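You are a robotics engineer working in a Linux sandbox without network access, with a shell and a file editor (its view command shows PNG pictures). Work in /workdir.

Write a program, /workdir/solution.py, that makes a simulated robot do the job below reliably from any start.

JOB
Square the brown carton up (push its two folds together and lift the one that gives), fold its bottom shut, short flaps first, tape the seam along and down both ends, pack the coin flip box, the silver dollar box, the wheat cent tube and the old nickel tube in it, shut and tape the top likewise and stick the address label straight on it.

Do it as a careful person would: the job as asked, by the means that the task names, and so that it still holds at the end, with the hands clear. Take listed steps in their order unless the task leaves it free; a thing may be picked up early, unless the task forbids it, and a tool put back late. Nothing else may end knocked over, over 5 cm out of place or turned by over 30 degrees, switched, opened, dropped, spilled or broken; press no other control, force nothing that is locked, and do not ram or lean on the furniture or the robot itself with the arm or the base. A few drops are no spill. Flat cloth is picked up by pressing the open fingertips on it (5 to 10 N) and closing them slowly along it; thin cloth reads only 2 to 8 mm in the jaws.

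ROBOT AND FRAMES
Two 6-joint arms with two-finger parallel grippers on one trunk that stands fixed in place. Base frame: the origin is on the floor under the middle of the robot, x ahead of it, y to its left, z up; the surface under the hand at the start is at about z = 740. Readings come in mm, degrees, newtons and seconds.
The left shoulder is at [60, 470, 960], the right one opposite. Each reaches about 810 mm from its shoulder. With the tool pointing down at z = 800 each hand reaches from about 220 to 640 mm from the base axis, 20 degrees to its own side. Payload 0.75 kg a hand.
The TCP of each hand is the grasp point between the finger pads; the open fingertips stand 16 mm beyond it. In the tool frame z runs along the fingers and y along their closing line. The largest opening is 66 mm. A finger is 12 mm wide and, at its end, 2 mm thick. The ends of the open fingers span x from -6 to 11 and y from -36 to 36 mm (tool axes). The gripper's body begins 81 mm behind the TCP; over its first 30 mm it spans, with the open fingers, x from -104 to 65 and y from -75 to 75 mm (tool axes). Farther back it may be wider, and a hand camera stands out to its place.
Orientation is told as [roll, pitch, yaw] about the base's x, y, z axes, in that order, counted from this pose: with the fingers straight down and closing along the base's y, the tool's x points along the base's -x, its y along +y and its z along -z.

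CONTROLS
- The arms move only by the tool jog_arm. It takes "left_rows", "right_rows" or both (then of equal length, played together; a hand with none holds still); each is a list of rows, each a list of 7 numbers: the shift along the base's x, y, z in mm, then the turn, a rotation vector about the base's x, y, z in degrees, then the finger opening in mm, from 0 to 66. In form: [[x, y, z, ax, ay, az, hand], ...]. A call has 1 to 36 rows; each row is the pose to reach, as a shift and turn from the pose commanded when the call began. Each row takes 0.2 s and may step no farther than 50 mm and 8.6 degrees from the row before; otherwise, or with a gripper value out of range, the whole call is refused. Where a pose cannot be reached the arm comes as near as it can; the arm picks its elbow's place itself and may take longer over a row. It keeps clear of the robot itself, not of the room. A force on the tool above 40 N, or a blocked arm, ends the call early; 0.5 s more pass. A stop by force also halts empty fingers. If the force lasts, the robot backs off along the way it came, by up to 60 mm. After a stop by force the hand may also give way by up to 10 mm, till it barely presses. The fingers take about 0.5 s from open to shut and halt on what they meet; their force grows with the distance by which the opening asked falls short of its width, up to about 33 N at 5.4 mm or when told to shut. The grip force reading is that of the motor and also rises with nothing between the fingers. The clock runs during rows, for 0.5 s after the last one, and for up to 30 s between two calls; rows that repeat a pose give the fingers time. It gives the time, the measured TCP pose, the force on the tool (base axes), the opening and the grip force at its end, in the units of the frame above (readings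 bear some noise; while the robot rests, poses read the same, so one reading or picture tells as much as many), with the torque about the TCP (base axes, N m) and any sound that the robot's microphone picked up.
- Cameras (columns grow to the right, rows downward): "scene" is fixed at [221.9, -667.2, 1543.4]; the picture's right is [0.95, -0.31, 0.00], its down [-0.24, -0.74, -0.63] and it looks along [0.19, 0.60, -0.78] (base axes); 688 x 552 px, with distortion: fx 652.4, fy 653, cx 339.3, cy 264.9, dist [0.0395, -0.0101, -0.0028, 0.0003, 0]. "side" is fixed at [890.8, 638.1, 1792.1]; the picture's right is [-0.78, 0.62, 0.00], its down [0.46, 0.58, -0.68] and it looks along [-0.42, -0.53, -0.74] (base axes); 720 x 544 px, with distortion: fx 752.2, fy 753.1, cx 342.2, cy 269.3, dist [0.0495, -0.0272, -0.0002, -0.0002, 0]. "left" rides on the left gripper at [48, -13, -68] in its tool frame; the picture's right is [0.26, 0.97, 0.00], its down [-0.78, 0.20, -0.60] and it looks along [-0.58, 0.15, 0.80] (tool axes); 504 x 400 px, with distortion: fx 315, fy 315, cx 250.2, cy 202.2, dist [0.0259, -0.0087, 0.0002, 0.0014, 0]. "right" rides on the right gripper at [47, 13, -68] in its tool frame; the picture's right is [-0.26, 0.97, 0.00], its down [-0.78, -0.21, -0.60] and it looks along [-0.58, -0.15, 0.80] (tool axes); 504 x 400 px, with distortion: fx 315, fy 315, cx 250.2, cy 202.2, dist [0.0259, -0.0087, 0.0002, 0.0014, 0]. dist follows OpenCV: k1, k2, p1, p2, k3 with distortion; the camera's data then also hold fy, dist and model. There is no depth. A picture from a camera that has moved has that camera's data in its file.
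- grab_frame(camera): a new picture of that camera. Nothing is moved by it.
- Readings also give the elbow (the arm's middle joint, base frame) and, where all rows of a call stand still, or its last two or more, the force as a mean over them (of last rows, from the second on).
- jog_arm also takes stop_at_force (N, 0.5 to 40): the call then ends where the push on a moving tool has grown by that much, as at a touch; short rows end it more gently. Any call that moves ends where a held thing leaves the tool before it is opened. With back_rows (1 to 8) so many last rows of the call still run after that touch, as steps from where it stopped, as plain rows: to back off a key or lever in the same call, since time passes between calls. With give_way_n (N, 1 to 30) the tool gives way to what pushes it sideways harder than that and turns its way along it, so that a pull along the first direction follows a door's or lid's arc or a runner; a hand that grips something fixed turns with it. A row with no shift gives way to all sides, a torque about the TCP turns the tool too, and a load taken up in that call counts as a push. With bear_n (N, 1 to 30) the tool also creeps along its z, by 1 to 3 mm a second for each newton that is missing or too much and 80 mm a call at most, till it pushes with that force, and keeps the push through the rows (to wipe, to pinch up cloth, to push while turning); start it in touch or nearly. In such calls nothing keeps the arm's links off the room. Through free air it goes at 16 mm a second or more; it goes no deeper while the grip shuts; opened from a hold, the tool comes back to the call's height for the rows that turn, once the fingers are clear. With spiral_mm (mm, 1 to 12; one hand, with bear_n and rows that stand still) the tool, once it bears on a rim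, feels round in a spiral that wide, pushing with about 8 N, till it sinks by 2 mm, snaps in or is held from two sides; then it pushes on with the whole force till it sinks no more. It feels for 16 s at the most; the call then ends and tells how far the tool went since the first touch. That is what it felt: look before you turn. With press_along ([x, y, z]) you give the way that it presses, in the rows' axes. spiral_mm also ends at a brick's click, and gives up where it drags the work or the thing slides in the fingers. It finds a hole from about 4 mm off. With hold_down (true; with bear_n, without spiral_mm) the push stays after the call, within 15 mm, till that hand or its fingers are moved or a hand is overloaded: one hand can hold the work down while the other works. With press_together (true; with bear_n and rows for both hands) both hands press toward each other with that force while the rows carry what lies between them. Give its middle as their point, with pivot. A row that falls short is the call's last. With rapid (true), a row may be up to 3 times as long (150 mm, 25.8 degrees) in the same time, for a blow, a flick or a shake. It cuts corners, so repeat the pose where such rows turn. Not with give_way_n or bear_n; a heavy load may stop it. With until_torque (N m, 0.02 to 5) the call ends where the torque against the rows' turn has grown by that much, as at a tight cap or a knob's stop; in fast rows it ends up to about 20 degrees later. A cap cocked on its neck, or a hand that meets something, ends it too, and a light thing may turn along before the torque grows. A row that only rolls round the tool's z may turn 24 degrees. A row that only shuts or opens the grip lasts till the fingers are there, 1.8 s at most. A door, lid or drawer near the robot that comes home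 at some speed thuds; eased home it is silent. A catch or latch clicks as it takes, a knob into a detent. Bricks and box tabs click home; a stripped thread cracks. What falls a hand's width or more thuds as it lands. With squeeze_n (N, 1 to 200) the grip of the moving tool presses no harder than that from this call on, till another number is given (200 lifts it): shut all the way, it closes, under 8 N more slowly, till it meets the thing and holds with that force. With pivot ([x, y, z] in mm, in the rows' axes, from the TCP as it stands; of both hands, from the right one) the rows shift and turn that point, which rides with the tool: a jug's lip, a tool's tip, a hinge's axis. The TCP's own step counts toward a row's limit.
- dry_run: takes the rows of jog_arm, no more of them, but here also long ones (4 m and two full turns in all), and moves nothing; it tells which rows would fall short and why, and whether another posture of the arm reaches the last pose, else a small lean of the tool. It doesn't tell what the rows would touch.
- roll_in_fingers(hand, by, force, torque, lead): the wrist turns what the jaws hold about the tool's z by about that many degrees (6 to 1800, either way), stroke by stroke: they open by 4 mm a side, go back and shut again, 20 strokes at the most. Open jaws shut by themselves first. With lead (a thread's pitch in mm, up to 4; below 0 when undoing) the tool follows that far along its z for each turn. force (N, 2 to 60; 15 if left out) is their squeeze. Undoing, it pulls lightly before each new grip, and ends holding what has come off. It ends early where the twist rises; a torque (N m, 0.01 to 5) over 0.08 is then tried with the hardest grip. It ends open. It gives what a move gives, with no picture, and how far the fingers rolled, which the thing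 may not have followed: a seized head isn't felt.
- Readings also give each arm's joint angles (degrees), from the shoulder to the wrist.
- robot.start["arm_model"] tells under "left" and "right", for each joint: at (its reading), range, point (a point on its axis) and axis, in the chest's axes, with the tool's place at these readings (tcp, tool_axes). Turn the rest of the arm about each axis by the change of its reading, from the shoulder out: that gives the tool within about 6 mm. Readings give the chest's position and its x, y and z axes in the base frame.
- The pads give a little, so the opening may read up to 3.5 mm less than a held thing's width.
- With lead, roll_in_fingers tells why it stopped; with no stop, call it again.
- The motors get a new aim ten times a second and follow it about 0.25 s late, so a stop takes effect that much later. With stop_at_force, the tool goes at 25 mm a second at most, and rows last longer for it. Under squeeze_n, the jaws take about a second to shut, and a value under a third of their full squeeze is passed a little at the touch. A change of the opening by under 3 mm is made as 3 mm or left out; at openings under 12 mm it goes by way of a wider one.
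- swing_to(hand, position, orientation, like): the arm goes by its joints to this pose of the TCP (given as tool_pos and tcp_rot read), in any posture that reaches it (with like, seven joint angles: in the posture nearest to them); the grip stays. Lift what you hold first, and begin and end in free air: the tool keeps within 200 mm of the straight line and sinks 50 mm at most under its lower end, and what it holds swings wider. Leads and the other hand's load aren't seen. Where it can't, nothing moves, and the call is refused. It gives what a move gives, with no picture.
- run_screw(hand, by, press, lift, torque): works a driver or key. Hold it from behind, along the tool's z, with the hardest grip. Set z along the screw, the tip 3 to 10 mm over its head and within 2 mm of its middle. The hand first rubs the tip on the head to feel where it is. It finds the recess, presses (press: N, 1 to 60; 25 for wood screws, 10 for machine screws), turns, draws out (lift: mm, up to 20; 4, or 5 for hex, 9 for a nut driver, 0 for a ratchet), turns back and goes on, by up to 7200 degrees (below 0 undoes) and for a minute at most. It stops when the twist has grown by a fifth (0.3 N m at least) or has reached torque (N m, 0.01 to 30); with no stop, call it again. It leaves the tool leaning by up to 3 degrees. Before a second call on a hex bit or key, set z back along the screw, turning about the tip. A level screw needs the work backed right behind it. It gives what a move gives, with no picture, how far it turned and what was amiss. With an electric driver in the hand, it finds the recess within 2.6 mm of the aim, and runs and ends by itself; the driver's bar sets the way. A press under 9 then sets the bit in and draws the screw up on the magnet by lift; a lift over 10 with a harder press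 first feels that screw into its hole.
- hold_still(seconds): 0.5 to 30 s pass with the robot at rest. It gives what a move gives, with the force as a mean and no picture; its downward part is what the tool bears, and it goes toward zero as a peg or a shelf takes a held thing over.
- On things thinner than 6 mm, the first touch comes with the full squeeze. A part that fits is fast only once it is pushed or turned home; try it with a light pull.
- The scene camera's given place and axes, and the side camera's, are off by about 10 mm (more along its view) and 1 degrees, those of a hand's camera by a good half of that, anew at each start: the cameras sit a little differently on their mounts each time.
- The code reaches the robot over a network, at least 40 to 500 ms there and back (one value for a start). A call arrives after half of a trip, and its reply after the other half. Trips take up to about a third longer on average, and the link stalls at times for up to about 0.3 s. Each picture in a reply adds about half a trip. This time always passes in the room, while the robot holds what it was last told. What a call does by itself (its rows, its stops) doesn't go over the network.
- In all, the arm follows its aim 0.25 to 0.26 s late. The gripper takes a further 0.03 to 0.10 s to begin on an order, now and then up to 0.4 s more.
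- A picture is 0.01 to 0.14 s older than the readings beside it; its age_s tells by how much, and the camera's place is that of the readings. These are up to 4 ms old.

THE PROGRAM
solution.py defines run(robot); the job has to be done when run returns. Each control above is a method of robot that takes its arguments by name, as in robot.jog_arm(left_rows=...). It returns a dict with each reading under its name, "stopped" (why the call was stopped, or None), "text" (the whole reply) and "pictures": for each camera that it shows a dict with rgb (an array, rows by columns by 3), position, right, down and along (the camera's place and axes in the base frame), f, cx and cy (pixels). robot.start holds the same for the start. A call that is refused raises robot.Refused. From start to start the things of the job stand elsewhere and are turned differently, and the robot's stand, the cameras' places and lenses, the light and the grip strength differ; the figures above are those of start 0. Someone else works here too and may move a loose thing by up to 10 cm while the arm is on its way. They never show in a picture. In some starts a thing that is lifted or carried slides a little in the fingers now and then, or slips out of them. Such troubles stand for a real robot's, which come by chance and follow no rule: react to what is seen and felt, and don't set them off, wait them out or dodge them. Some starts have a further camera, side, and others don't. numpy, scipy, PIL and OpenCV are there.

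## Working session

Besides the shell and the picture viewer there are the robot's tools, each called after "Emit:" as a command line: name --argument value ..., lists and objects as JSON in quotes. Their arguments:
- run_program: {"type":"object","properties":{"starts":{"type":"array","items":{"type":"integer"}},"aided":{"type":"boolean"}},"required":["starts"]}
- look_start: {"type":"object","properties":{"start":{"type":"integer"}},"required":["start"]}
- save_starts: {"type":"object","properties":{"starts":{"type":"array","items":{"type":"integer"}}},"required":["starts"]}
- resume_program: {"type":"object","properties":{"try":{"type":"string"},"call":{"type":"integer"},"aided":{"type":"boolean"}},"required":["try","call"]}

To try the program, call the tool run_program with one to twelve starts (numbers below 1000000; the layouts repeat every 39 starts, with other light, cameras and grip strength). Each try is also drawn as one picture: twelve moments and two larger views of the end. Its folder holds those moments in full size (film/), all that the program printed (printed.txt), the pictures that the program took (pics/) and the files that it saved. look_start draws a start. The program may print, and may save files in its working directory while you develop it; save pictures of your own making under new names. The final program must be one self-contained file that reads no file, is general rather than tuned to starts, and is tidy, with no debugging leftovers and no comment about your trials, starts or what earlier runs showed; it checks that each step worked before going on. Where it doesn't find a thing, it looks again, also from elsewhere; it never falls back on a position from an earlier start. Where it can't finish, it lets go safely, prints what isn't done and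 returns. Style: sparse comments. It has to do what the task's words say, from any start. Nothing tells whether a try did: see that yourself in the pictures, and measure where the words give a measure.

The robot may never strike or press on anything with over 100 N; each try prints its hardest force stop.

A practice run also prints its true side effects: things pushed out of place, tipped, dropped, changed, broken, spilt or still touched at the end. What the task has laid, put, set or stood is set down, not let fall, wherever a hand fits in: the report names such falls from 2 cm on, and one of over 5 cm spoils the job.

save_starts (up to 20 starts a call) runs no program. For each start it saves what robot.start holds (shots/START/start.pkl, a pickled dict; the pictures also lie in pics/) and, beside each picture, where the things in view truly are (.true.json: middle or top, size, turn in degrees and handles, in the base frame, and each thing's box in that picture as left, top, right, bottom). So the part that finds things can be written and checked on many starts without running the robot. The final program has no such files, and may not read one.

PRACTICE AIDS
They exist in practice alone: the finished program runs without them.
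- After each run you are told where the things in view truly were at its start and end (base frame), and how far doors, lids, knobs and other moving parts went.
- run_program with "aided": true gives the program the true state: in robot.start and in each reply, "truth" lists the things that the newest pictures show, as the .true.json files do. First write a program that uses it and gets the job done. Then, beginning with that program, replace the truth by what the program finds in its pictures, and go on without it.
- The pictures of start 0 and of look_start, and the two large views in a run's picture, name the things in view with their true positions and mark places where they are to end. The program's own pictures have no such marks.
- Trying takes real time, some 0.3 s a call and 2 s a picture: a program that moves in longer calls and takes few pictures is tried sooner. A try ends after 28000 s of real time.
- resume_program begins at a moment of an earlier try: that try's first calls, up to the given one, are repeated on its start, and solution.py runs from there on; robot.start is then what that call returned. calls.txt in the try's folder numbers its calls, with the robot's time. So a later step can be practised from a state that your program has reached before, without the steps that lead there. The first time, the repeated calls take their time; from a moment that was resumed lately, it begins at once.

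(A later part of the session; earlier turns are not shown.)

```bash
cd /workdir; cat src/b_see.py src/c_fit.py
```

```text
# ---------------------------------------------------------------- cameras

class View:
    """An undistorted picture, where it was taken from, and where the arms were."""

    BINS = 12

    def __init__(self, name, picture, rig):
        self.name = name
        self.K = np.array([[picture['f'], 0, picture['cx']], [0, picture.get('fy', picture['f']), picture['cy']], [0, 0, 1]])
        self.rgb = cv2.undistort(np.ascontiguousarray(picture['rgb']), self.K, vec(*picture.get('dist', [0] * 5)))
        self.size = vec(*self.rgb.shape[1::-1])
        self.arm = next((arm for arm in rig.arms if arm.name == name), None)
        self.postures = {arm: (arm.read, arm.opening) for arm in rig.arms}
        u, _, v = np.linalg.svd(np.stack([picture[k] for k in ('right', 'down', 'along')], 1))
        self.base = self.arm.read_pose if self.arm else (vec(*picture['position']), np.eye(3))
        self.mount = (picture['position'] - self.base[0]) @ self.base[1], self.base[1].T @ u @ v
        self.eye, self.axes = self.placed(np.zeros(12))
        self.wood = vec(190, 145, 100)
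        self.cache = {}

    def placed(self, fix):
        """The camera's pose, given six joint offsets and the shift and turn of its mount."""
        p, R = self.arm.links(self.postures[self.arm][0] + fix[:6])[:2] if self.arm else self.base
        return p + R @ (self.mount[0] + fix[6:9]), R @ turned(fix[9:]) @ self.mount[1]

    def pixels(self, points):
        """Columns and rows of points; those outside the picture fall on its border."""
        y = (points - self.eye) @ (self.axes @ self.K.T)
        uv = np.where(y[..., 2:] > 20, y[..., :2] / np.maximum(y[..., 2:], 20), 0)
        uv = np.rint(np.clip(uv, 0, self.size - 1)).astype(np.int32)
        return uv[..., 1], uv[..., 0]

    @property
    def clear(self):
        """Pixels that no arm covers."""
        if 'clear' not in self.cache:
            mask = np.zeros(self.rgb.shape[:2], np.uint8)
            mask[6:-6, 6:-6] = 1
            for arm, (read, opening) in self.postures.items():
                if arm is self.arm:
                    p, R = arm.links(read + arm.offset)[:2]
                    for s in (-1, 1):
                        corners = [(x, s * (opening / 2 + y), z) for xs, ys, z in FINGER_OUTLINE for x in xs for y in ys]
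                        y = (p + np.array(corners) @ R.T - self.eye) @ (self.axes @ self.K.T)
                        cv2.fillConvexPoly(mask, cv2.convexHull((y[:, :2] / np.maximum(y[:, 2:], 3)).astype(np.int32)), 0)
                    continue
                centres, radii = arm.balls(read + arm.offset, opening, loaded=False)
                for y, r in zip((centres - self.eye) @ (self.axes @ self.K.T), radii):
                    if y[2] > r:
                        cv2.circle(mask, (y[:2] / y[2]).astype(int).tolist(), int(r * self.K[0, 0] / y[2]), 0, -1)
            self.cache['clear'] = cv2.erode(mask, np.ones((5, 5)))
        return self.cache['clear']

    def edges(self, blur):
        """How much more clearly than usual an edge runs through each pixel, in each of BINS directions."""
        if blur not in self.cache:
            if blur:
                maps = [cv2.GaussianBlur(m.astype(np.float32), (0, 0), blur) * blur ** 0.5 for m in self.edges(0)]
            else:
                image = cv2.GaussianBlur(np.log(self.rgb + np.float32(20)), (0, 0), 0.9) @ CONTRASTS
                gx, gy = (cv2.Sobel(image, cv2.CV_32F, 1 - i, i, scale=1 / 8) for i in (0, 1))
                xx, xy, yy = (gx * gx).sum(2), (gx * gy).sum(2), (gy * gy).sum(2)
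                normals = [(float(sin(a)), float(cos(a))) for a in np.arange(self.BINS) * 180 / self.BINS]
                across = [np.sqrt(np.maximum(s * s * xx - 2 * s * c * xy + c * c * yy, 0)) for s, c in normals]
                grain, maps = np.median(across[0]), []
                for i, e in enumerate(across):
                    sharp = np.maximum(e - 1.5 * across[i - self.BINS // 2] - 0.6 * cv2.GaussianBlur(e, (0, 0), 3)
                                       - 0.5 * grain, 0)
                    sharp = 100 * sharp / (sharp + 0.008)
                    maps.append((sharp - cv2.blur(sharp, (25, 25)) - 2) * self.clear)
            self.cache[blur] = np.clip(np.rint(maps), -127, 127).astype(np.int8)
        return self.cache[blur]

    def colour(self, name, blur):
        """How much of a colour there is round each pixel, from -25 to 75."""
        if (name, blur) not in self.cache:
            smooth = cv2.GaussianBlur(self.rgb, (0, 0), 0.8) / self.wood.astype(np.float32)
            mask = (COLOURS[name](*np.moveaxis(smooth, 2, 0)) * np.float32(100) - 25) * self.clear
            self.cache[name, blur] = cv2.GaussianBlur(mask, (0, 0), blur + 0.5).astype(np.int8)
        return self.cache[name, blur]


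FINGER_OUTLINE = (((-7, 9), (-1, 3), 17), ((-13, 15), (-1, 9), -10), ((-31, 33), (-1, 23), -50))
CONTRASTS = np.array([[.33, 1, .5], [.34, -1, .5], [.33, 0, -1]], np.float32)
# Red, green and blue are taken relative to those of the table.
COLOURS = {'yellow': lambda r, g, b: (g > 1.15 * b) & (g > 0.97 * r) & (g > 0.55),
           'purple': lambda r, g, b: (b > 1.6 * g) & (r > 0.97 * g) & (b > 0.5),
           'blue': lambda r, g, b: (b > 2.25 * r) & (b > 1.5 * g) & (g > 1.15 * r) & (b > 0.6),
           'red': lambda r, g, b: (r > 1.4 * g) & (b > 0.85 * g) & (b < 1.9 * g) & (r > 0.45),
           'orange': lambda r, g, b: (r > 1.15 * g) & (b < 0.75 * g) & (r > 0.35),
           'white': lambda r, g, b: (b > 1.3 * r) & (r > 0.75) & (g > r),
           'green': lambda r, g, b: (g > 1.15 * r) & (b < 1.35 * g) & (g < 0.95),
           'black': lambda r, g, b: (r < 0.55) & (g < 0.65)}


def feature_tracks(views):
    """Points seen in three or more views, as arrays of view, point and ray."""
    sift = cv2.SIFT_create(1500, contrastThreshold=0.015)
    rays, marks = [], []
    for view in views:
        keys, d = sift.detectAndCompute(cv2.cvtColor(view.rgb, cv2.COLOR_RGB2GRAY), view.clear)
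        rays.append((np.array([k.pt for k in keys]) - 0.25 - view.K[:2, 2]) / np.diag(view.K)[:2])
        marks.append(np.sqrt(d / d.sum(1, keepdims=True)))
    parent = {}

    def root(key):
        while parent.setdefault(key, key) != key:
            key = parent[key]
        return key

    for i, a in enumerate(views):
        for j, b in enumerate(views[:i]):
            alike = marks[i] @ marks[j].T
            best, rows = alike.argmax(1), np.arange(len(alike))
            second, first = np.sqrt(np.maximum(1 - np.partition(alike, -2, 1)[:, -2:], 0)).T
            ra = unit(np.c_[rays[i], np.ones(len(best))] @ a.axes.T)
            rb = unit(np.c_[rays[j][best], np.ones(len(best))] @ b.axes.T)
            skew = abs(np.cross(ra, rb) @ unit(a.eye - b.eye + 1e-6))
            good = np.flatnonzero((first < 0.78 * second) & (alike.argmax(0)[best] == rows) & (skew < 0.13))
            if len(good) >= 14:
                agree = cv2.findEssentialMat(rays[i][good], rays[j][best[good]], np.eye(3), cv2.RANSAC, 0.999, 0.004)[1]
                if agree is not None and agree.sum() >= 12:
                    for k in good[agree[:, 0] > 0]:
                        parent[root((i, k))] = root((j, best[k]))
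    groups = {}
    for key in parent:
        groups.setdefault(root(key), []).append(key)
    tracks = [t for t in groups.values() if 3 <= len(t) == len({i for i, _ in t})]
    if len(tracks) < 80:
        raise Failed('too little is seen to calibrate the cameras')
    return [np.array(a) for a in zip(*[(i, n, rays[i][k]) for n, track in enumerate(tracks) for i, k in track])]


def calibrate(views, tracks, tops=()):
    """Bundle adjustment for each camera's joint offsets and mount; tops are points of known height."""
    cam, point, ray = tracks
    names = sorted({v.name for v in views})
    slots = [slice(12 * names.index(v.name), 12 * names.index(v.name) + 12) for v in views]
    hand, fixed = (1, .25, .3, 2.2, 1.1, 1.6, 4, 4, 4, .6, .6, .6), (0,) * 6 + (12, 12, 12, 1, 1, 1)
    doubt = np.concatenate([hand if name in ('left', 'right') else fixed for name in names]) ** 2
    wobble = np.concatenate([vec(.6, .6, .6, .1, .1, .1) * (1 if v.arm else .1) for v in views]) ** 2
    focal = np.array([v.K[0, 0] for v in views])[cam]
    eyes, axes = np.array([v.eye for v in views]), np.array([v.axes for v in views])
    fix, count, n = np.zeros(len(doubt)), point.max() + 1, 6 * len(views)

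    def summed(index, size, values):
        total = np.zeros((size,) + values.shape[1:])
        np.add.at(total, index, values)
        return total

    def apart(a, b):
        return np.r_[a[0] - b[0], turn_of(a[1] @ b[1].T)]

    d = unit(np.einsum('nij,nj->ni', axes[cam], np.c_[ray, np.ones(len(ray))]))
    off_ray = np.eye(3) - d[:, :, None] * d[:, None, :]
    points = np.linalg.solve(summed(point, count, off_ray) + 1e-7 * np.eye(3),
                             summed(point, count, off_ray @ eyes[cam][..., None]))[..., 0]
    near = (abs(points - vec(550, -100, 830)) < vec(500, 800, 280)).all(1)
    for turn in range(32):
        if turn % 4 == 0:
            slope, at = np.zeros((n, len(fix))), fix
            model = [v.placed(fix[s]) for v, s in zip(views, slots)]
            for i, (v, s) in enumerate(zip(views, slots)):
                slope[6 * i:6 * i + 6, s] = np.transpose([apart(v.placed(fix[s] + e), model[i]) for e in np.eye(12) / 10]) * 10
            prior = np.linalg.inv(slope * doubt @ slope.T + np.diag(wobble))
        stray = np.concatenate([apart(pose, m) for pose, m in zip(zip(eyes, axes), model)]) + slope @ at
        fix = doubt * (slope.T @ prior @ stray)
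        d = points[point] - eyes[cam]
        y = np.einsum('nji,nj->ni', axes[cam], d)
        depth = np.maximum(y[:, 2:], 30)
        error = (y[:, :2] / depth - ray) * focal[:, None]
        weight = (4 * near[point] / (1 + (norm(error) / max(0.7, 30 * 0.7 ** turn)) ** 2))[:, None, None]
        by_point = (np.swapaxes(axes[cam], 1, 2)[:, :2] - (y[:, :2] / depth)[..., None] * axes[cam][:, None, :, 2])
        by_point *= (focal[:, None] / depth)[..., None]
        by_cam = np.concatenate([-by_point, np.cross(by_point, d[:, None]) * DEG], 2)
        cam_t, point_t = np.swapaxes(weight * by_cam, 1, 2), np.swapaxes(weight * by_point, 1, 2)
        own_point = summed(point, count, point_t @ by_point) + 1e-4 * np.eye(3)
        pull = summed(point, count, point_t @ error[..., None])[..., 0]
        for top in tops if turn > 16 else ():
            on = (norm((points - top)[:, :2]) < 30) & (abs(points[:, 2] - top[2]) < 8)
            own_point[on, 2, 2] += 0.5
            pull[on, 2] += 0.5 * (points[on, 2] - top[2])
        loose = np.linalg.inv(own_point)
        mixed = np.zeros((len(views), 6, count, 3))
        mixed[cam, :, point] = cam_t @ by_point
        mixed = mixed.reshape(n, count, 3)
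        passed = np.einsum('api,pij->apj', mixed, loose).reshape(n, -1)
        normal = prior - passed @ mixed.reshape(n, -1).T
        for i, own in enumerate(summed(cam, len(views), cam_t @ by_cam)):
            normal[6 * i:6 * i + 6, 6 * i:6 * i + 6] += own
        step = -np.linalg.solve(normal, summed(cam, len(views), cam_t @ error[..., None]).ravel()
                                + prior @ stray - passed @ pull.ravel())
        points -= np.clip(np.einsum('pij,pj->pi', loose, pull + np.tensordot(step, mixed, 1)), -30, 30)
        eyes, axes = eyes + step.reshape(-1, 6)[:, :3], turned(step.reshape(-1, 6)[:, 3:]) @ axes
    good = (norm(error) < 1.5) & near[point]
    support = {name: sum(good[cam == i].sum() for i, v in enumerate(views) if v.name == name) for name in names}
    return {name: fix[12 * i:12 * i + 12] for i, name in enumerate(names) if support[name] >= 25}
# ---------------------------------------------------------------- shapes

# Dots are points on edges with the edge's direction, plates a corner and two sides, spots points by colour.
Part = namedtuple('Part', 'dots plates spots', defaults=(np.zeros((0, 3, 3)), {}))


def line(*corners, pitch=12):
    dots = []
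    for a, b in zip(np.array(corners, float), corners[1:]):
        n = max(2, round(norm(b - a) / pitch))
        dots += [(a + (k + 0.5) / n * (b - a), unit(b - a)) for k in range(n)]
    return np.array(dots)


def outline(x, y, z, pitch=12):
    return line(*[(x[i], y[j], z) for i, j in ((0, 0), (1, 0), (1, 1), (0, 1), (0, 0))], pitch=pitch)


def circle(centre, radius, count):
    return np.array([(centre + radius * heading(a), heading(a + 90)) for a in np.arange(count) * 360 / count])


def lattice(*ranges):
    return np.stack(np.meshgrid(*ranges, indexing='ij'), -1).reshape(-1, len(ranges)).astype(float)


def cuboid(x, y, z, pitch=10):
    low, high = np.transpose([x, y, z]).astype(float)
    sides = np.diag(high - low)
    plates = [(corner, s * sides[i - 1], s * sides[i - 2]) for i in range(3) for corner, s in ((low, 1), (high, -1))]
    uprights = [line((a, b, z[0]), (a, b, z[1]), pitch=pitch) for a in x for b in y]
    return Part(np.vstack([outline(x, y, h, pitch) for h in z] + uprights), np.array(plates))


def lying(part, height=TABLE):
    """The shape of a part that rests on something; its pose is x, y, azimuth and, if given, height."""
    return lambda pose: [(part, np.c_[pose[:, :2], pose[:, 3] if pose.shape[1] > 3 else np.full(len(pose), height)],
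                          about(2, pose[:, 2]))]


def evidence(views, shape, poses, blur, rough=False):
    """For each pose and each dot or spot of a shape: the support summed over the views, and how many see it."""
    points, ways, plates, colours = [], [], [], []
    for part, p, R in shape(poses):
        dots = part.dots[::4 if rough else 1]
        turn = np.swapaxes(R, 1, 2)
        points.append(p[:, None] + dots[:, 0] @ turn)
        ways.append(dots[:, 1] @ turn)
        plates.append(part.plates @ turn[:, None] + vec(1, 0, 0)[:, None] * p[:, None, None])
        colours += [(name, p[:, None] + spots @ turn) for name, spots in part.spots.items()]
    points = np.concatenate(points + [spots for _, spots in colours], 1, dtype=np.float32)
    ways, plates = np.concatenate(ways, 1, dtype=np.float32), np.concatenate(plates, 1, dtype=np.float32)
    opaque = plates.shape[1] and not rough
    if opaque:
        normal = unit(np.cross(plates[:, :, 1], plates[:, :, 2]))
        gauge = np.concatenate([plates[:, :, 1:] / norm(plates[:, :, 1:])[..., None] ** 2, normal[:, :, None]], 2)
        origin = (gauge @ plates[:, :, 0, :, None])
        a, b, h = np.moveaxis(gauge @ np.swapaxes(points, 1, 2)[:, None] - origin, 2, 0)
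    support, seen = np.zeros((2,) + points.shape[:2], np.float32)
    n = ways.shape[1]
    for view in views:
        rows, columns = view.pixels(points)
        shown = view.clear[rows, columns]
        if not shown.any():
            continue
        if opaque:
            ea, eb, eh = np.moveaxis(gauge @ view.eye.astype(np.float32)[:, None] - origin, 2, 0)
            t = h / (h - eh + 1e-6)
            shown = shown * ~((t > 0) & (t < 1) & (abs(h) > 2.2) & (abs(a + t * (ea - a) - 0.5) < 0.51)
                              & (abs(b + t * (eb - b) - 0.5) < 0.51)).any(1)
        d = ways @ (view.axes @ view.K.T).astype(np.float32)
        angle = np.arctan2(d[..., 1] - rows[:, :n] * d[..., 2], d[..., 0] - columns[:, :n] * d[..., 2])
        bins = np.rint(angle * View.BINS / np.pi).astype(int) % View.BINS
        values, first = [view.edges(blur)[bins, rows[:, :n], columns[:, :n]]], n
        for name, spots in colours:
            span = slice(first, first + spots.shape[1])
            values.append(view.colour(name, blur)[rows[:, span], columns[:, span]])
            first = span.stop
        support += np.hstack(values) * shown
        seen += shown
    return support, seen


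def scores(views, shape, poses, blur, rough=False):
    chunks = np.array_split(poses, len(poses) // (4000 if rough else 150) + 1)
    return np.concatenate([evidence(views, shape, chunk, blur, rough)[0].sum(1) for chunk in chunks])


def refine(views, shape, pose, spread, blurs=(4, 2, 2, 1, 1, 1, 1)):
    """Climbs to the pose near the given one that the views support best."""
    chance = np.random.default_rng(0)
    mean = pose
    for i, blur in enumerate(blurs):
        steps = chance.normal(size=(120, len(pose))) * (chance.random((120, len(pose))) < 0.6)
        tried = np.vstack([pose, mean, pose + steps * spread * 0.65 ** i])
        score = scores(views, shape, tried, blur)
        order = np.argsort(-score)
        pose, mean = tried[order[0]], tried[order[:6]].mean(0)
    return pose, score.max()


Found = namedtuple('Found', 'pose score match')


def search(views, shape, grid, spread, keep=3):
    """The best pose of a shape, from the most promising ones of a grid; match is its mean support."""
    score, found = scores(views, shape, grid, 4, rough=True), []
    for _ in range(keep):
        seed = grid[score.argmax()]
        found.append(refine(views, shape, seed, vec(*spread)))
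        score[(abs(grid - seed) <= 3 * vec(*spread)).all(1)] = -np.inf
    pose, total = max(found, key=lambda f: f[1])
    support, seen = evidence(views, shape, pose[None], 1)
    return Found(pose, total, support.sum() / max(seen.sum(), seen.size / 2))


def coloured(part, **spots):
    return part._replace(spots={name: np.array(points, float) for name, points in spots.items()})


def flat_carton():
    def at(u, v):
        return u, v, min(12.5, 12.5 + (u + 35) * 0.035)
    edges = [line(at(-185, v), at(-35, v), at(185, v)) for v in (-123, -48, 48, 123)]
    edges += [line(at(u, -123), at(u, 123)) for u in (-184, 184)]
    edges += [line(at(u, 52 * s), at(u, 123 * s), pitch=8) for u in (-38, -32) for s in (-1, 1)]
    return Part(np.vstack(edges))


def tape_gun():
    """Its origin is the middle of the handle, x runs to the roll and z along the roll's axis."""
    handle = cuboid((-55, 73), (-10, 10), (-14, 14))
    hub = vec(128, 24, 25)
    rims = [circle(hub, 55, 28), circle(hub, 38, 24), circle(ROLLER + 25 * Z, 11, 6)]
    return coloured(handle._replace(dots=np.vstack([handle.dots] + rims)),
                    red=np.vstack([lattice(range(-45, 70, 12), [0], [14]), circle(hub, 26, 8)[:, 0]]),
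                    orange=circle(hub, 47, 10)[:, 0], black=[ROLLER + 25 * Z])


def gun_head():
    """The roll, the roller and the tape between them."""
    hub, edges = vec(128, 24, 0), []
    for side in (-24 * Z, 24 * Z):
        edges += [circle(hub + side, 55, 36)[24:], circle(ROLLER + side, 13.5, 12),
                  line(vec(177, 49, 0) + side, vec(221, -38, 0) + side, pitch=10)]
    edges += [line(rim - 24 * Z, rim + 24 * Z, pitch=5) for rim in (ROLLER + 13.5 * heading(a) for a in (35, 215, 280))]
    tape = np.vstack([circle(hub, 55, 36)[27::2, 0], circle(ROLLER, 13.5, 12)[9:, 0]])
    return coloured(Part(np.vstack(edges)), orange=np.vstack([tape + z * Z for z in (-20, 0, 20)]),
                    black=circle(ROLLER + 25 * Z, 7, 8)[:, 0])


def gun_grip(pose):
    """The tool in the gun's axes, once the gun has slid along its handle and dipped in the fingers."""
    return Way(GUN_GRIP.p + pose[..., :1] * X, about(1, -pose[..., 1]) @ GUN_GRIP.R)


def held_gun(p, R):
    def shape(pose):
        grip = gun_grip(pose)
        axes = R @ np.swapaxes(grip.R, 1, 2)
        return [(GUN_HEAD, p - (axes @ grip.p[..., None])[..., 0], axes)]
    return shape


def label_feeder():
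    """Its origin is under the middle of the label, x points into the feeder."""
    body = cuboid((-22, 85), (-60, 60), (0, 75), 20)
    return coloured(body._replace(dots=np.vstack([body.dots, outline((-57, 57), (-38, 38), 75, 5)])),
                    white=lattice((-52, -25, 0, 25, 52), (-34, 34), [75]),
                    black=np.vstack([lattice((-20, 10, 40, 70), (-49, 49), [75]), lattice([70], (-20, 20), [75])]))


def parcel(colour, size):
    """A cuboid good on its underside; the tubes have their colour in a stripe along x."""
    x, y, z = size
    part = cuboid((-x / 2, x / 2), (-y / 2, y / 2), (0, z), 7)
    across = [0] if y < 30 < x else vec(-.36, 0, .36) * y
    return coloured(part, **{colour: lattice(np.linspace(-.4, .4, 12 // len(across)) * x, across, [z])})


def leaflet():
    def at(up, across):
        return up / 2, across, up * cos(30)
    return coloured(Part(line(at(0, -210), at(0, 210), at(306, 210), at(306, -210), at(0, -210), pitch=25)),
                    white=[at(up, s) for up in (10, 80, 150, 220, 296) for s in (-202, 202)]
                    + [at(up, s) for up in (8, 298) for s in range(-160, 161, 80)])


def panel(half, length, sides=(-1, 1), end=True):
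    """A piece of card that runs along z from a crease on the x axis."""
    edges = [line((s * half, 0, 0), (s * half, 0, length)) for s in sides]
    edges += [line((-half, 0, length), (half, 0, length))] * end
    return Part(np.vstack(edges), np.array([[(-half, 0, 0), (2 * half, 0, 0), (0, 0, length)]], float))


def carton_parts(rim, axes, shear, angles, open_below):
    """Walls and flaps of the squared carton; rim is the middle of its upper creases."""
    parts, across = [], about(2, -shear)[..., 0]
    for i, (offset, facing) in enumerate(((110 * X, 180 - shear), (-110 * X, -shear),
                                          (-75 * across, 180 + 0 * shear), (75 * across, 0 * shear))):
        p, R = rim + (axes @ offset[..., None])[..., 0], axes @ about(2, facing)
        down = R @ about(0, 180)
        wall, flap = PANELS[i // 2]
        hinge = p - R[..., 2] * (4 if i < 2 else 0)
        parts += [(wall, p, down), (flap, hinge, R @ about(0, -angles[:, i]))]
        parts += [(flap, p + 96 * down[..., 2], down)] * open_below
    return parts


def standing(height):
    """The shape of the carton with its upper creases at a height; its pose is that of a Box."""
    return lambda pose: carton_parts(np.c_[pose[:, :2], np.full(len(pose), height)], about(2, pose[:, 2]),
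                                     pose[:, 3], pose[:, 4:], height > UPRIGHT)


def sleeve(pose):
    """The shape of the opened carton on its side; the pose is x, y and azimuth of the wall below, and the shear."""
    axes = about(2, pose[:, 2]) @ about(0, 90) @ about(2, 180)
    middle = np.c_[pose[:, :2], np.full(len(pose), TABLE + 2)] - 75 * (axes @ about(2, pose[:, 3]))[..., 0]
    return carton_parts(middle + 48 * axes[..., 2], axes, 180 - pose[:, 3], np.zeros((len(pose), 4)), True)


def wall_and_flap(half):
    wall = panel(half, 96, sides=[1])
    return wall._replace(dots=np.vstack([wall.dots, line((-half, 0, 0), (half, 0, 0))])), panel(half - 3, 75)


UPSIDE_DOWN, UPRIGHT = 912.0, 838.0  # heights of the upper creases
ROLLER = vec(233, -31.5, 0)
GUN_GRIP = Way(vec(53, 0, 0), leaning(0, 0, 180))  # the tool in the gun's axes
PANELS = wall_and_flap(75), wall_and_flap(110)
FLAT, GUN, GUN_HEAD, FEEDER, LEAFLET = flat_carton(), tape_gun(), gun_head(), label_feeder(), leaflet()
BOARD = coloured(Part(outline((-105, 105), (-80, 80), 8)), green=outline((-99, 99), (-74, 74), 8, 30)[:, 0])
TABLE_EDGE = Part(line((0, -600, 0), (0, 300, 0), pitch=8))
GOODS = {'old nickel tube': ('blue', (85, 28, 28)), 'wheat cent tube': ('red', (85, 28, 28)),
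         'coin flip box': ('yellow', (70, 54, 40)), 'silver dollar box': ('purple', (54, 54, 26))}
```

```bash
cd /workdir; cat src/d_ways.py src/e_plan.py
```

```text
# ---------------------------------------------------------------- the hands' ways

class Flap:
    """A flap of the standing carton; its angle is 0 when it stands up and 90 when it is shut."""

    def __init__(self, hinge, inward, angle):
        self.hinge, self.inward, self.angle = hinge, inward, angle

    def out(self, angle):
        return Z * cos(angle) + self.inward * sin(angle)

    def back(self, angle, radius):
        return self.hinge + radius * self.out(angle) - 1.75 * self.out(angle + 90)


class Box:
    """The standing carton: x, y, azimuth of its left end, shear, and the left, right, near and far flap's angles."""

    def __init__(self, pose, height):
        self.pose, self.height = np.array(pose, float), height
        x, y, self.azimuth, self.shear = pose[:4]
        self.rim = vec(x, y, height)
        self.along, self.across = heading(self.azimuth), heading(self.azimuth - 90)
        end, side = heading(self.azimuth + 90 - self.shear), 75 * heading(self.azimuth - self.shear)
        self.left = Flap(self.rim + 110 * self.along - 4 * Z, -end, pose[4])
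        self.right = Flap(self.rim - 110 * self.along - 4 * Z, end, pose[5])
        self.near = Flap(self.rim - side, self.across, pose[6])
        self.far = Flap(self.rim + side, -self.across, pose[7])

    def at(self, along, across=0, up=0):
        return self.rim + along * self.along + across * self.across + up * Z

    @property
    def block(self):
        top = self.height + 3 + 75 * max(0, cos(self.pose[4:]).max())
        return block(level(self.rim, TABLE), self.azimuth, (226, 156, top - TABLE))


def looking(arm, target, distance, azimuth, dip):
    """Where the hand's camera sees a point beyond its fingertips."""
    R = leaning(azimuth, 68 - dip)
    return Way(target - R @ (distance * vec(-.38, .1 * arm.side, .92) + vec(47.5, -13 * arm.side, -68)), R)


def opening_ways(left_fold, crease, azimuth, lean):
    """Left and right ways that raise the right fold about the crease under it, and bend the carton past square."""
    a = heading(azimuth)

    def ray(angle):
        return a * cos(angle) + Z * sin(angle)

    def right(angle, push):
        return touch(crease + 150 * ray(angle), leaning(azimuth + 180, 20 - angle / 3.5), 0, push)

    def left(point, tilt, push):
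        return touch(point, leaning(lean[0], max(tilt, lean[1])), 0, push)

    ways = [(left(left_fold, 0, 0.6 * force * a - 8 * Z), right(angle, -force * a))
            for angle, force in ((2, 15), (12, 15), (20, 11), (30, 7), (45, 4), (55, 3))]
    for lift, angle, tilt in ((0, 55, 18), (6, 58, 22), (13, 62, 27), (18, 72, 35), (20, 80, 42), (20, 88, 48),
                              (35, 88, 51), (50, 88, 52), (35, 88, 50), (20, 86, 48), (10, 82, 42), (2, 78, 38)):
        fold = left_fold + 220 * (a - ray(-lift))
        together = 2.5 * unit(crease + 150 * ray(angle) - fold)
        ways.append((left(fold, tilt, together + 0.4 * Z), right(angle, -together)))
    for by_left, by_right in ((3 * Z - 15 * a, 15 * Z + 10 * a), (90 * Z - 40 * a, 50 * Z + 30 * a)):
        ways.append((shifted(ways[17][0], by_left, push=NONE), shifted(ways[17][1], by_right, push=NONE)))
    return [list(run) for run in zip(*ways)]


def standing_ways(pose, box, twist):
    """Ways to pinch the lying carton by its uppermost bottom flap, and to stand it on its top flaps at a place."""
    x, y, azimuth, shear = pose
    t = heading(azimuth + 90)
    R = pointing(heading(azimuth + 90 + twist), -Z)
    p = vec(x, y, TABLE + 2) + 150 * (heading(azimuth) * cos(shear) + Z * sin(shear)) - 100 * t
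    before = Way(p - 25 * R[:, 2] - 22 * t + 7 * Z, turned(-25 * heading(azimuth + twist)) @ R, 44)
    reach = [shifted(before, 70 * Z), before, Way(p, R, 44)]
    end = box.near.hinge + 52 * Z
    spin = (box.azimuth - azimuth) % 360 - 360
    middle = end + 30 * t + 85 * Z

    def carried(point, pitch, turn):
        return Way(point, about(2, turn) @ turned(-pitch * heading(azimuth)) @ R, 0, 0.9 * Z)

    carry = [carried(p + 55 * Z + k * (middle - p - 55 * Z) + 48 * sin(180 * k) * Z, 90 * k, 0) for k in np.linspace(0, 1, 7)]
    carry += [carried(0.5 * (middle + end) + 42 * Z, 90, spin / 2), carried(end + 75 * Z, 90, spin)]
    return reach, carry + [carried(end + 25 * Z, 90, spin), carried(end, 90, spin)._replace(push=NONE)]


def short_fold_ways(box, flap):
    """Ways to pinch a short flap, and to bend it in, first pinched and then under one fingertip.

    The pushes point down, so that the light carton is pressed on the table and not shoved along it."""
    side, aside = np.sign(flap.inward @ box.along), 15 * box.across

    def axes(angle):
        return pointing(-flap.out(angle), side * flap.out(angle + 90))

    def push(angle):
        return 9.5 * (0.15 * cos(angle) * flap.inward - Z) / (sin(angle) + 0.15 * cos(angle) ** 2)

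    def pinched(angle, radius, width, force=NONE):
        return Way(flap.hinge + aside + radius * flap.out(angle), axes(angle), width, force)

    def pressed(angle, tilt, width, lean=0):
        R = turned(-lean * box.along) @ axes(tilt)
        return touch(flap.back(angle, 44) + aside, R, width, push(angle), tip=vec(0, -side * width / 2, 16))

    start = min(flap.angle, 41)
    bend = [pinched(a, 60, 0, -3 * Z + (push(45) + 3 * Z) * np.clip((a - 25) / 20, 0, 1))
            for a in np.linspace(start, 45, int((45 - start) / 4) + 2)[1:]]
    bend += [pressed(*row) for row in ((47, 43, 13), (49, 41, 16), (51, 39, 20), (54, 34, 25), (57, 29, 30),
                                       (60, 24, 35), (63, 19, 40), (68, 15, 44), (73, 11, 44, 2), (78, 7, 44, 4),
                                       (83, 3, 44, 6), (88, 0, 44, 8))]
    bend += [pressed(a, 0, 44, 10) for a in (93, 99, 104, 110, 115, 115)]
    away = pressed(90, 0, 44, 10)._replace(push=NONE)
    return [pinched(start, 110, 36), pinched(start, 60, 36)], bend + [away, shifted(away, 85 * Z)]


def crease_ways(box, flap):
    """Ways to straddle a short wall, to squeeze its flap against it so that the crease sets, and to let go."""
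    R = turned(-10 * box.along) @ pointing(-Z, flap.inward * np.sign(flap.inward @ box.along))

    def at(inward, up, width, force=0):
        return Way(flap.hinge + 15 * box.across + inward * flap.inward + up * Z - 16 * R[:, 2], R, width, -force * Z)

    return ([at(10, 100, 60), at(10, 25, 60), at(10, -5, 60, 3), at(10, -28, 60, 6)],
            [at(8, -28, width, 6) for width in (50, 40, 32, 26, 20)], [at(8, -28, 50, 4), at(8, 0, 50), at(8, 94, 50)])


def corner(box, flap, angle, width=0, push=NONE, back=0):
    """The left hand at the left corner of a long flap."""
    tilt = 50 if box.height > UPRIGHT else 40
    z = -box.along * sin(tilt) - flap.out(angle) * cos(tilt)
    return Way(flap.hinge + 77 * box.along + 61 * flap.out(angle) - back * z,
               pointing(z, np.cross(box.along, flap.out(angle))), width, push)


def near_flap_ways(box):
    """The left hand bends the near flap half way, and the right one takes over and presses it shut."""
    flap, R = box.near, leaning(box.azimuth - 90, 20)

    def pressed(angle, share=1):
        return touch(flap.back(angle, 50) - 45 * box.along, R, 0, -share * 8 / sin(angle) * Z)

    start = min(flap.angle, 45)
    return ([corner(box, flap, start, 36, back=back) for back in (80, 0)],
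            [corner(box, flap, a, 0, -5 * Z) for a in np.linspace(start, 50, int((50 - start) / 5) + 2)[1:]],
            [shifted(pressed(50, 0), 90 * Z), pressed(40, 0), pressed(50, 0.5), pressed(52)],
            [corner(box, flap, 50, 25, back=back) for back in (0, 0, 0, 70)], [pressed(a) for a in range(55, 91, 5)])


def far_flap_ways(box):
    """The left hand bends the far flap shut and ends with a fingertip on each side of the seam."""
    flap = box.far

    def pressed(angle, tilt, width):
        level_hand = corner(box, flap, 0)
        tip = level_hand.p + level_hand.R @ vec(7, 0, 16) - flap.hinge
        R = corner(box, flap, tilt).R
        side = np.sign(R[:, 1] @ flap.out(tilt + 90))
        return touch(flap.back(angle, tip[2]) + (tip @ box.along) * box.along, R, width,
                     -400 / tip[2] / sin(angle) * Z, tip=vec(7, -side * width / 2, 16))

    start = min(flap.angle, 50)
    bend = [corner(box, flap, a, 0, -3 * Z + (pressed(55, 55, 0).push + 3 * Z) * np.clip((a - 35) / 20, 0, 1))
            for a in np.linspace(start, 55, int((55 - start) / 5) + 2)[1:]]
    bend += [pressed(55 + i, 55 - 5 * i, max(13, 6 + 6 * i)) for i in range(1, 8)]
    bend += [pressed(65 + 5 * i, max(0, 15 - 4 * i), 50) for i in range(6)]
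    return [corner(box, flap, start, 36, back=back) for back in (80, 0)], bend + [bend[-1]._replace(push=-18 * Z)]


def side_hold_ways(box, hold):
    """The left hand goes from the seam to the far flap, out of the roller's way."""
    R = leaning(box.azimuth + 140, 55 if box.height > UPRIGHT else 42)
    on = touch(box.at(55, 60, 2), R, 13, tip=vec(7, 0, 16))
    return [hold._replace(push=NONE), Way(hold.p + 25 * Z + 15 * box.along, R=hold.R, width=30),
            shifted(on, 35 * Z + 20 * box.along), shifted(on, 10 * Z), on._replace(push=-18 * Z)]


GUN_WEIGHT = 3.8 * Z


def gun_balls(grip):
    points = np.vstack([circle(vec(128, 24, 0), 28, 6)[:, 0], [(185, 0, 0), (222, -22, 0), (-35, 0, 0)]])
    return np.c_[(points - grip.p) @ grip.R, [32] * 6 + [28, 28, 20]]


def tape_ways(box, grip):
    """Runs of the gun: to the right end, up it and along the seam, on and down the left end, the cut, away."""
    def roller(along, up, angle, ahead=0, below=0):
        u = box.along * cos(angle) + Z * sin(angle)
        G = np.stack([u, np.cross(u, box.across), -box.across], 1)
        lever, force = G @ (ROLLER - grip.p), ahead * box.along - below * Z
        torque = np.cross(lever, force) + np.cross(G @ (vec(100, 18, 0) - grip.p), GUN_WEIGHT)
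        return Way(box.at(along, 0, up + 2) - lever, G @ grip.R, 0, np.r_[force + GUN_WEIGHT, torque])

    return [[roller(*row) for row in run] for run in (
        ((-170, 55, -55), (-155, -39, -55)),
        ((-128, -39, -55), (-128, -39, -55, 6), (-128, -39, -55, 6), (-128, -15, -55, 6), (-128, 0, -55, 4, -2),
         (-128, 12, -55, 2, -2), (-124, 24, -58), (-108, 24, -65), (-108, 14, -65), (-108, 14, -65, 0, 6),
         (-60, 14, -68, 1, 6), (20, 14, -70, 1, 6)),
        ((60, 14, -85, 1, 6), (100, 14, -105, 1, 6), (108, 14, -110, 1, 5), (118, 16, -115, 0, 2), (132, 12, -128),
         (132, -5, -146), (124, -8, -146), (124, -8, -146, -7), (124, -8, -146, -7), (124, -40, -146, -7)),
        ((124, -40, -127, -6), (140, -40, -125)),
        ((170, -38, -130), (190, 10, -120), (160, 90, -100), (-60, 90, -70)))]


def flip_ways(box):
    """Left and right ways: gripped off its middle by both end walls, the carton swings over as it is lifted."""
    path = [(-35, 220, 0, 40), (-35, 95, 0, 30), (-35, 95, 0, 0), (-35, 95), (-35, 95), (-70, 135), (-90, 160), (-95, 170)]
    path += [(137 * sin(a) - 85, 137 * cos(a) - 3) for a in range(-5, 56, 5)]
    path += [(37, 72), (37, 72), (37, 72, 0, 0), (37, 72, 0, 30), (37, 200, 0, 50)]

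    def tip(end, R, across, up, force=13, gap=0):
        return touch(box.at(end * (112 + gap), across, TABLE + up - box.height), R, 0,
                     -end * force * box.along + 0.45 * Z * (force > 0))

    return [[tip(end, leaning(box.azimuth + turn, 60), *row) for row in path] for end, turn in ((1, 150), (-1, -35))]


def good_grasp(pose, azimuth, tilt):
    """A grasp on a good (x, y, azimuth, height, size), the fingers leaning along it with their tips past its middle."""
    R, size = leaning(azimuth, tilt), pose[4:]
    tips = vec(pose[0], pose[1], pose[3] + max(size[2] - 22 + tilt / 4, 7)) + size[0] * tilt / 160 * heading(azimuth)
    return touch(tips, R, min(OPEN, size[1] + 18), tip=vec(0, 0, 16))


def packing_way(box, size, along, base):
    """The right hand with a good at its place in the carton, leaning so that it fits between the flaps."""
    R = turned(along / 4 * box.across) @ leaning(box.azimuth - 90, 25)
    tips = box.at(along, 40, TABLE + 6 + base + max(size[2] - 16, 7) + abs(along) / 7 - box.height)
    return touch(tips, R, 0, Z, tip=vec(0, 0, 16))


def label_way(point, azimuth, dip, width=0):
    """The left hand with its jaws above and below the edge of the label."""
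    R = pointing(heading(azimuth) * cos(dip) - Z * sin(dip), Z)
    return touch(point, R, width, tip=vec(1, 0, 0))


def labelling_ways(box, dip):
    """The label hangs from the left hand, meets the carton with its free end, and is laid down from there."""
    return [label_way(box.at(along - 57, -22, up + 2), box.azimuth + 180, dip, width) for along, up, width in (
        (75, 125, 0), (75, 86, 0), (90, 66, 0), (100, 45, 0), (105, 25, 0), (105, 25, 14), (130, 30, 14), (170, 80, 14))]


def dab_ways(box, along, across, force=8):
    on = touch(box.at(along, across, 2), leaning(box.azimuth - 90, 20), 0)
    return [shifted(on, 15 * Z), on, on._replace(push=-force * Z)]
# ---------------------------------------------------------------- where to work

def strain(eases):
    """Cost of a choice, from how comfortable each of its parts is."""
    return sum((1 - ease) ** 2 + 3 * (ease < 0) for ease in eases)


def cheapest(choices, parts, bias=lambda choice: 0):
    """The choice of least strain and bias, and the ease of its tightest part."""
    best, least, tightest = None, np.inf, -1
    for choice in sorted(choices, key=bias):
        cost, eases = bias(choice), []
        if cost >= least:
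            break
        for ease in parts(choice):
            eases.append(min(ease, 1))
            cost += strain(eases[-1:])
            if cost >= least:
                break
        else:
            best, least, tightest = choice, cost, min(eases)
    return best, tightest


def upright_flaps(place, height):
    return Box(np.r_[place[:3], 90, 0, 0, 0, 0], height)


def shut(box):
    return Box(np.r_[box.pose[:4], 90, 90, 90, 90], box.height)


def sheet_outline(pose):
    return level(pose, TABLE + 4) + outline((-185, 185), (-123, 123), 0, 30)[:, 0] @ about(2, pose[2]).T


class Planner(Rig):
    """Knows where things are, and chooses where and how the arms can work among them."""

    def __init__(self, robot):
        super().__init__(robot)
        self.places = {}

    def put(self, name, pose):
        self.places[name] = pose
        foot, turn = level(pose, TABLE), about(2, pose[2])
        if name == 'leaflet':
            axes = turn @ about(1, 30)
            self.things[name] = [Block(foot + axes @ vec(70, 0, 140), axes, vec(70, 212, 170))]
        elif name in GOODS:
            self.things[name] = [block(level(pose, pose[3]), pose[2], pose[4:])]
        elif name in FOOTPRINTS:
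            self.things[name] = [block(foot + turn @ vec(x, y, 0), pose[2], size) for x, y, size in FOOTPRINTS[name]]

    def footing(self, points):
        """How far points lie behind the table's front edge."""
        edge = self.places['table edge']
        return (points - level(edge)) @ heading(edge[2])

    def closing_eases(self, box):
        left, right = self.arms
        around = box.at(0, 0, TABLE + 4 - box.height) + outline((-113, 113), (-78, 78), 0, 40)[:, 0] @ about(2, box.azimuth).T
        yield self.gaps(around, ('table', 'carton')).min() / 25
        yield min(self.footing(box.at(65, -75)) / 15, self.footing(box.at(110, -75)) / 50 + 1)
        pinch, bend, meet, _, press = near_flap_ways(box)
        yield self.ease(left, pinch + bend[-1:])
        pinch, bend = far_flap_ways(box)
        yield self.ease(left, pinch + bend[::5] + side_hold_ways(box, bend[-1])[::2])
        yield self.ease(right, meet[::2] + press[-1:])
        for flap in (box.left, box.right):
            pinch, bend = short_fold_ways(box, flap)
            yield self.ease(right, pinch + bend[4::6] + crease_ways(box, flap)[0][::3])
        runs = tape_ways(box, GUN_GRIP)
        yield self.ease(right, runs[0] + runs[1][::3] + runs[2][::2] + runs[4], -1, ('carton', 'gun'),
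                        held=gun_balls(GUN_GRIP))

    def flipping_eases(self, box):
        yield self.gaps(np.array([box.at(end, -215, TABLE + 88 - box.height) for end in (-110, 110)]), ['carton']).min() / 20
        yield self.footing(box.at(30, -85)) / 15
        for arm, ways in zip(self.arms, flip_ways(box)):
            yield self.ease(arm, ways[::3])

    def labelling(self, box):
        return cheapest((40, 35, 45, 30, 50), lambda dip: [self.ease(self.left, labelling_ways(box, dip))],
                        lambda dip: abs(dip - 40) / 200)

    def work_place(self):
        """Where the carton is to stand: x, y and the azimuth of its left end."""
        def parts(place):
            high, low = upright_flaps(place, UPSIDE_DOWN), upright_flaps(place, UPRIGHT)
            yield from self.closing_eases(high)
            yield from self.flipping_eases(high)
            yield from self.closing_eases(low)
            yield self.labelling(low)[1]
            self.things['carton'] = [low.block]
            for name in GOODS:
                if norm(self.places[name][:2] - low.at(110)[:2]) < 200:
                    yield max(self.grasp(arm, name, self.places[name])[1] for arm in self.arms)

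        kept = self.things['carton']
        best = cheapest(lattice(range(368, 490, 15), range(-231, -70, 15), range(112, 139, 5)), parts,
                        lambda place: norm((place - vec(428, -156, 122)) / vec(300, 300, 60)))
        self.things['carton'] = kept
        return best

    def squaring(self, pose):
        """How the left hand leans for squaring the flat carton where it lies, and the ease of that."""
        a = heading(pose[2])
        fold = level(pose, TABLE + 3) - 193 * a

        def parts(lean):
            for arm, ways in zip(self.arms, opening_ways(fold, fold + 228 * a, pose[2], lean)):
                yield self.ease(arm, ways[:14:3] + ways[-3:])

        return cheapest([(pose[2] + turn, tilt) for turn in (0, 15, 30, 45) for tilt in (18, 26, 34)], parts,
                        lambda lean: abs(lean[0] - pose[2] - 12) / 100 + (lean[1] - 18) / 100)

    def standing_up(self, pose, place):
        """How the right hand is turned for standing the carton up, and the ease of that."""
        def parts(twist):
            reach, carry = standing_ways(pose, upright_flaps(place, UPSIDE_DOWN), twist)
            yield self.ease(self.right, reach + carry)

        return cheapest(range(-30, 46, 15), parts, lambda twist: abs(twist) / 150)

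    def squaring_place(self, pose, place):
        """Where to slide the flat carton so that both hands can square it and the right one can stand it up."""
        def parts(to):
            on_the_way = np.array([sheet_outline(pose + k * (to - pose)) for k in (0.25, 0.5, 0.75, 1)])
            free = self.gaps(on_the_way, ('table', 'carton')).min(1)
            yield min(free[-1] / 20, (free.min() - min(0, self.gaps(sheet_outline(pose), ('table', 'carton')).min()) + 3) / 10)
            a, t = heading(to[2]), heading(to[2] + 90)
            yield min(self.footing(level(to) + end * a - 25 * t) for end in (-195, 195)) / 25
            yield self.squaring(to)[1]
            yield self.standing_up(np.r_[(level(to) - 75 * a)[:2], to[2], 88], place)[1]

        shifts = lattice(range(-165, 61, 15), range(-150, 181, 15), [0])
        return cheapest(pose + shifts, parts, lambda to: norm(to - pose) / 600 + 0.25 * (norm(to - pose) > 0))

    def grasp(self, arm, name, pose, tilts=None):
        """Azimuth and tilt for a grasp on a good, and its ease; the right hand leans as it must in the carton."""
        size, ignore = pose[4:], (name, 'table', 'board')
        tilts = tilts or ((0, 12, 24, 36) if arm is self.left else (25,))

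        def parts(choice):
            way = good_grasp(pose, *choice)
            yield self.ease(arm, [way, shifted(way, 100 * Z)], ignore=[name])
            fingers = way.p + lattice([-4, 6], vec(-1, 1) * (way.width / 2 + 3), [14, -10]) @ way.R.T
            yield self.gaps(fingers, ignore).min() / 6

        turns = range(0, 360, 90 if abs(size[0] - size[1]) < 3 else 180)
        return cheapest([(pose[2] + turn, tilt) for turn in turns for tilt in tilts], parts,
                        lambda choice: choice[1] / 150)

    def handover_place(self, name, tilt):
        """Where the left hand can set a good down for the right one."""
        board, size = self.places['board'], self.places[name][4:]

        def pose_at(spot):
            inside = (abs((level(spot) - level(board)) @ about(2, board[2]))[:2] < (110, 85)).all()
            return np.r_[spot, TABLE + 8 * inside, size]

        def parts(spot):
            pose = pose_at(spot)
            rim = level(pose, pose[3] + 5) + outline(size[0] * vec(-.5, .5), size[1] * vec(-.5, .5), 0, 20)[:, 0] @ about(2, pose[2]).T
            yield min(self.footing(rim).min() / 15, self.gaps(rim, ('table', 'board', name)).min() / 18)
            beyond = (abs((rim - level(board)) @ about(2, board[2]))[:, :2] - (110, 85)).max(1)
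            yield 1 - beyond.max() / 10 if pose[3] > TABLE else beyond.min() / 12
            yield self.grasp(self.right, name, pose)[1]
            yield self.grasp(self.left, name, pose, [tilt])[1]

        spot, ease = cheapest(lattice(range(240, 520, 20), range(-80, 200, 20), range(20, 121, 20)), parts,
                              lambda spot: norm((spot - vec(320, 50, 66)) / vec(900, 900, 300)))
        return pose_at(spot), ease


FOOTPRINTS = {'gun': ((9, 0, (128, 24, 45)), (128, 24, (110, 110, 58)), (210, -15, (74, 62, 56))),
              'feeder': ((14, 0, (142, 120, 76)),), 'board': ((0, 0, (220, 170, 8)),),
              'carton': ((0, 0, (370, 246, 14)),)}
```

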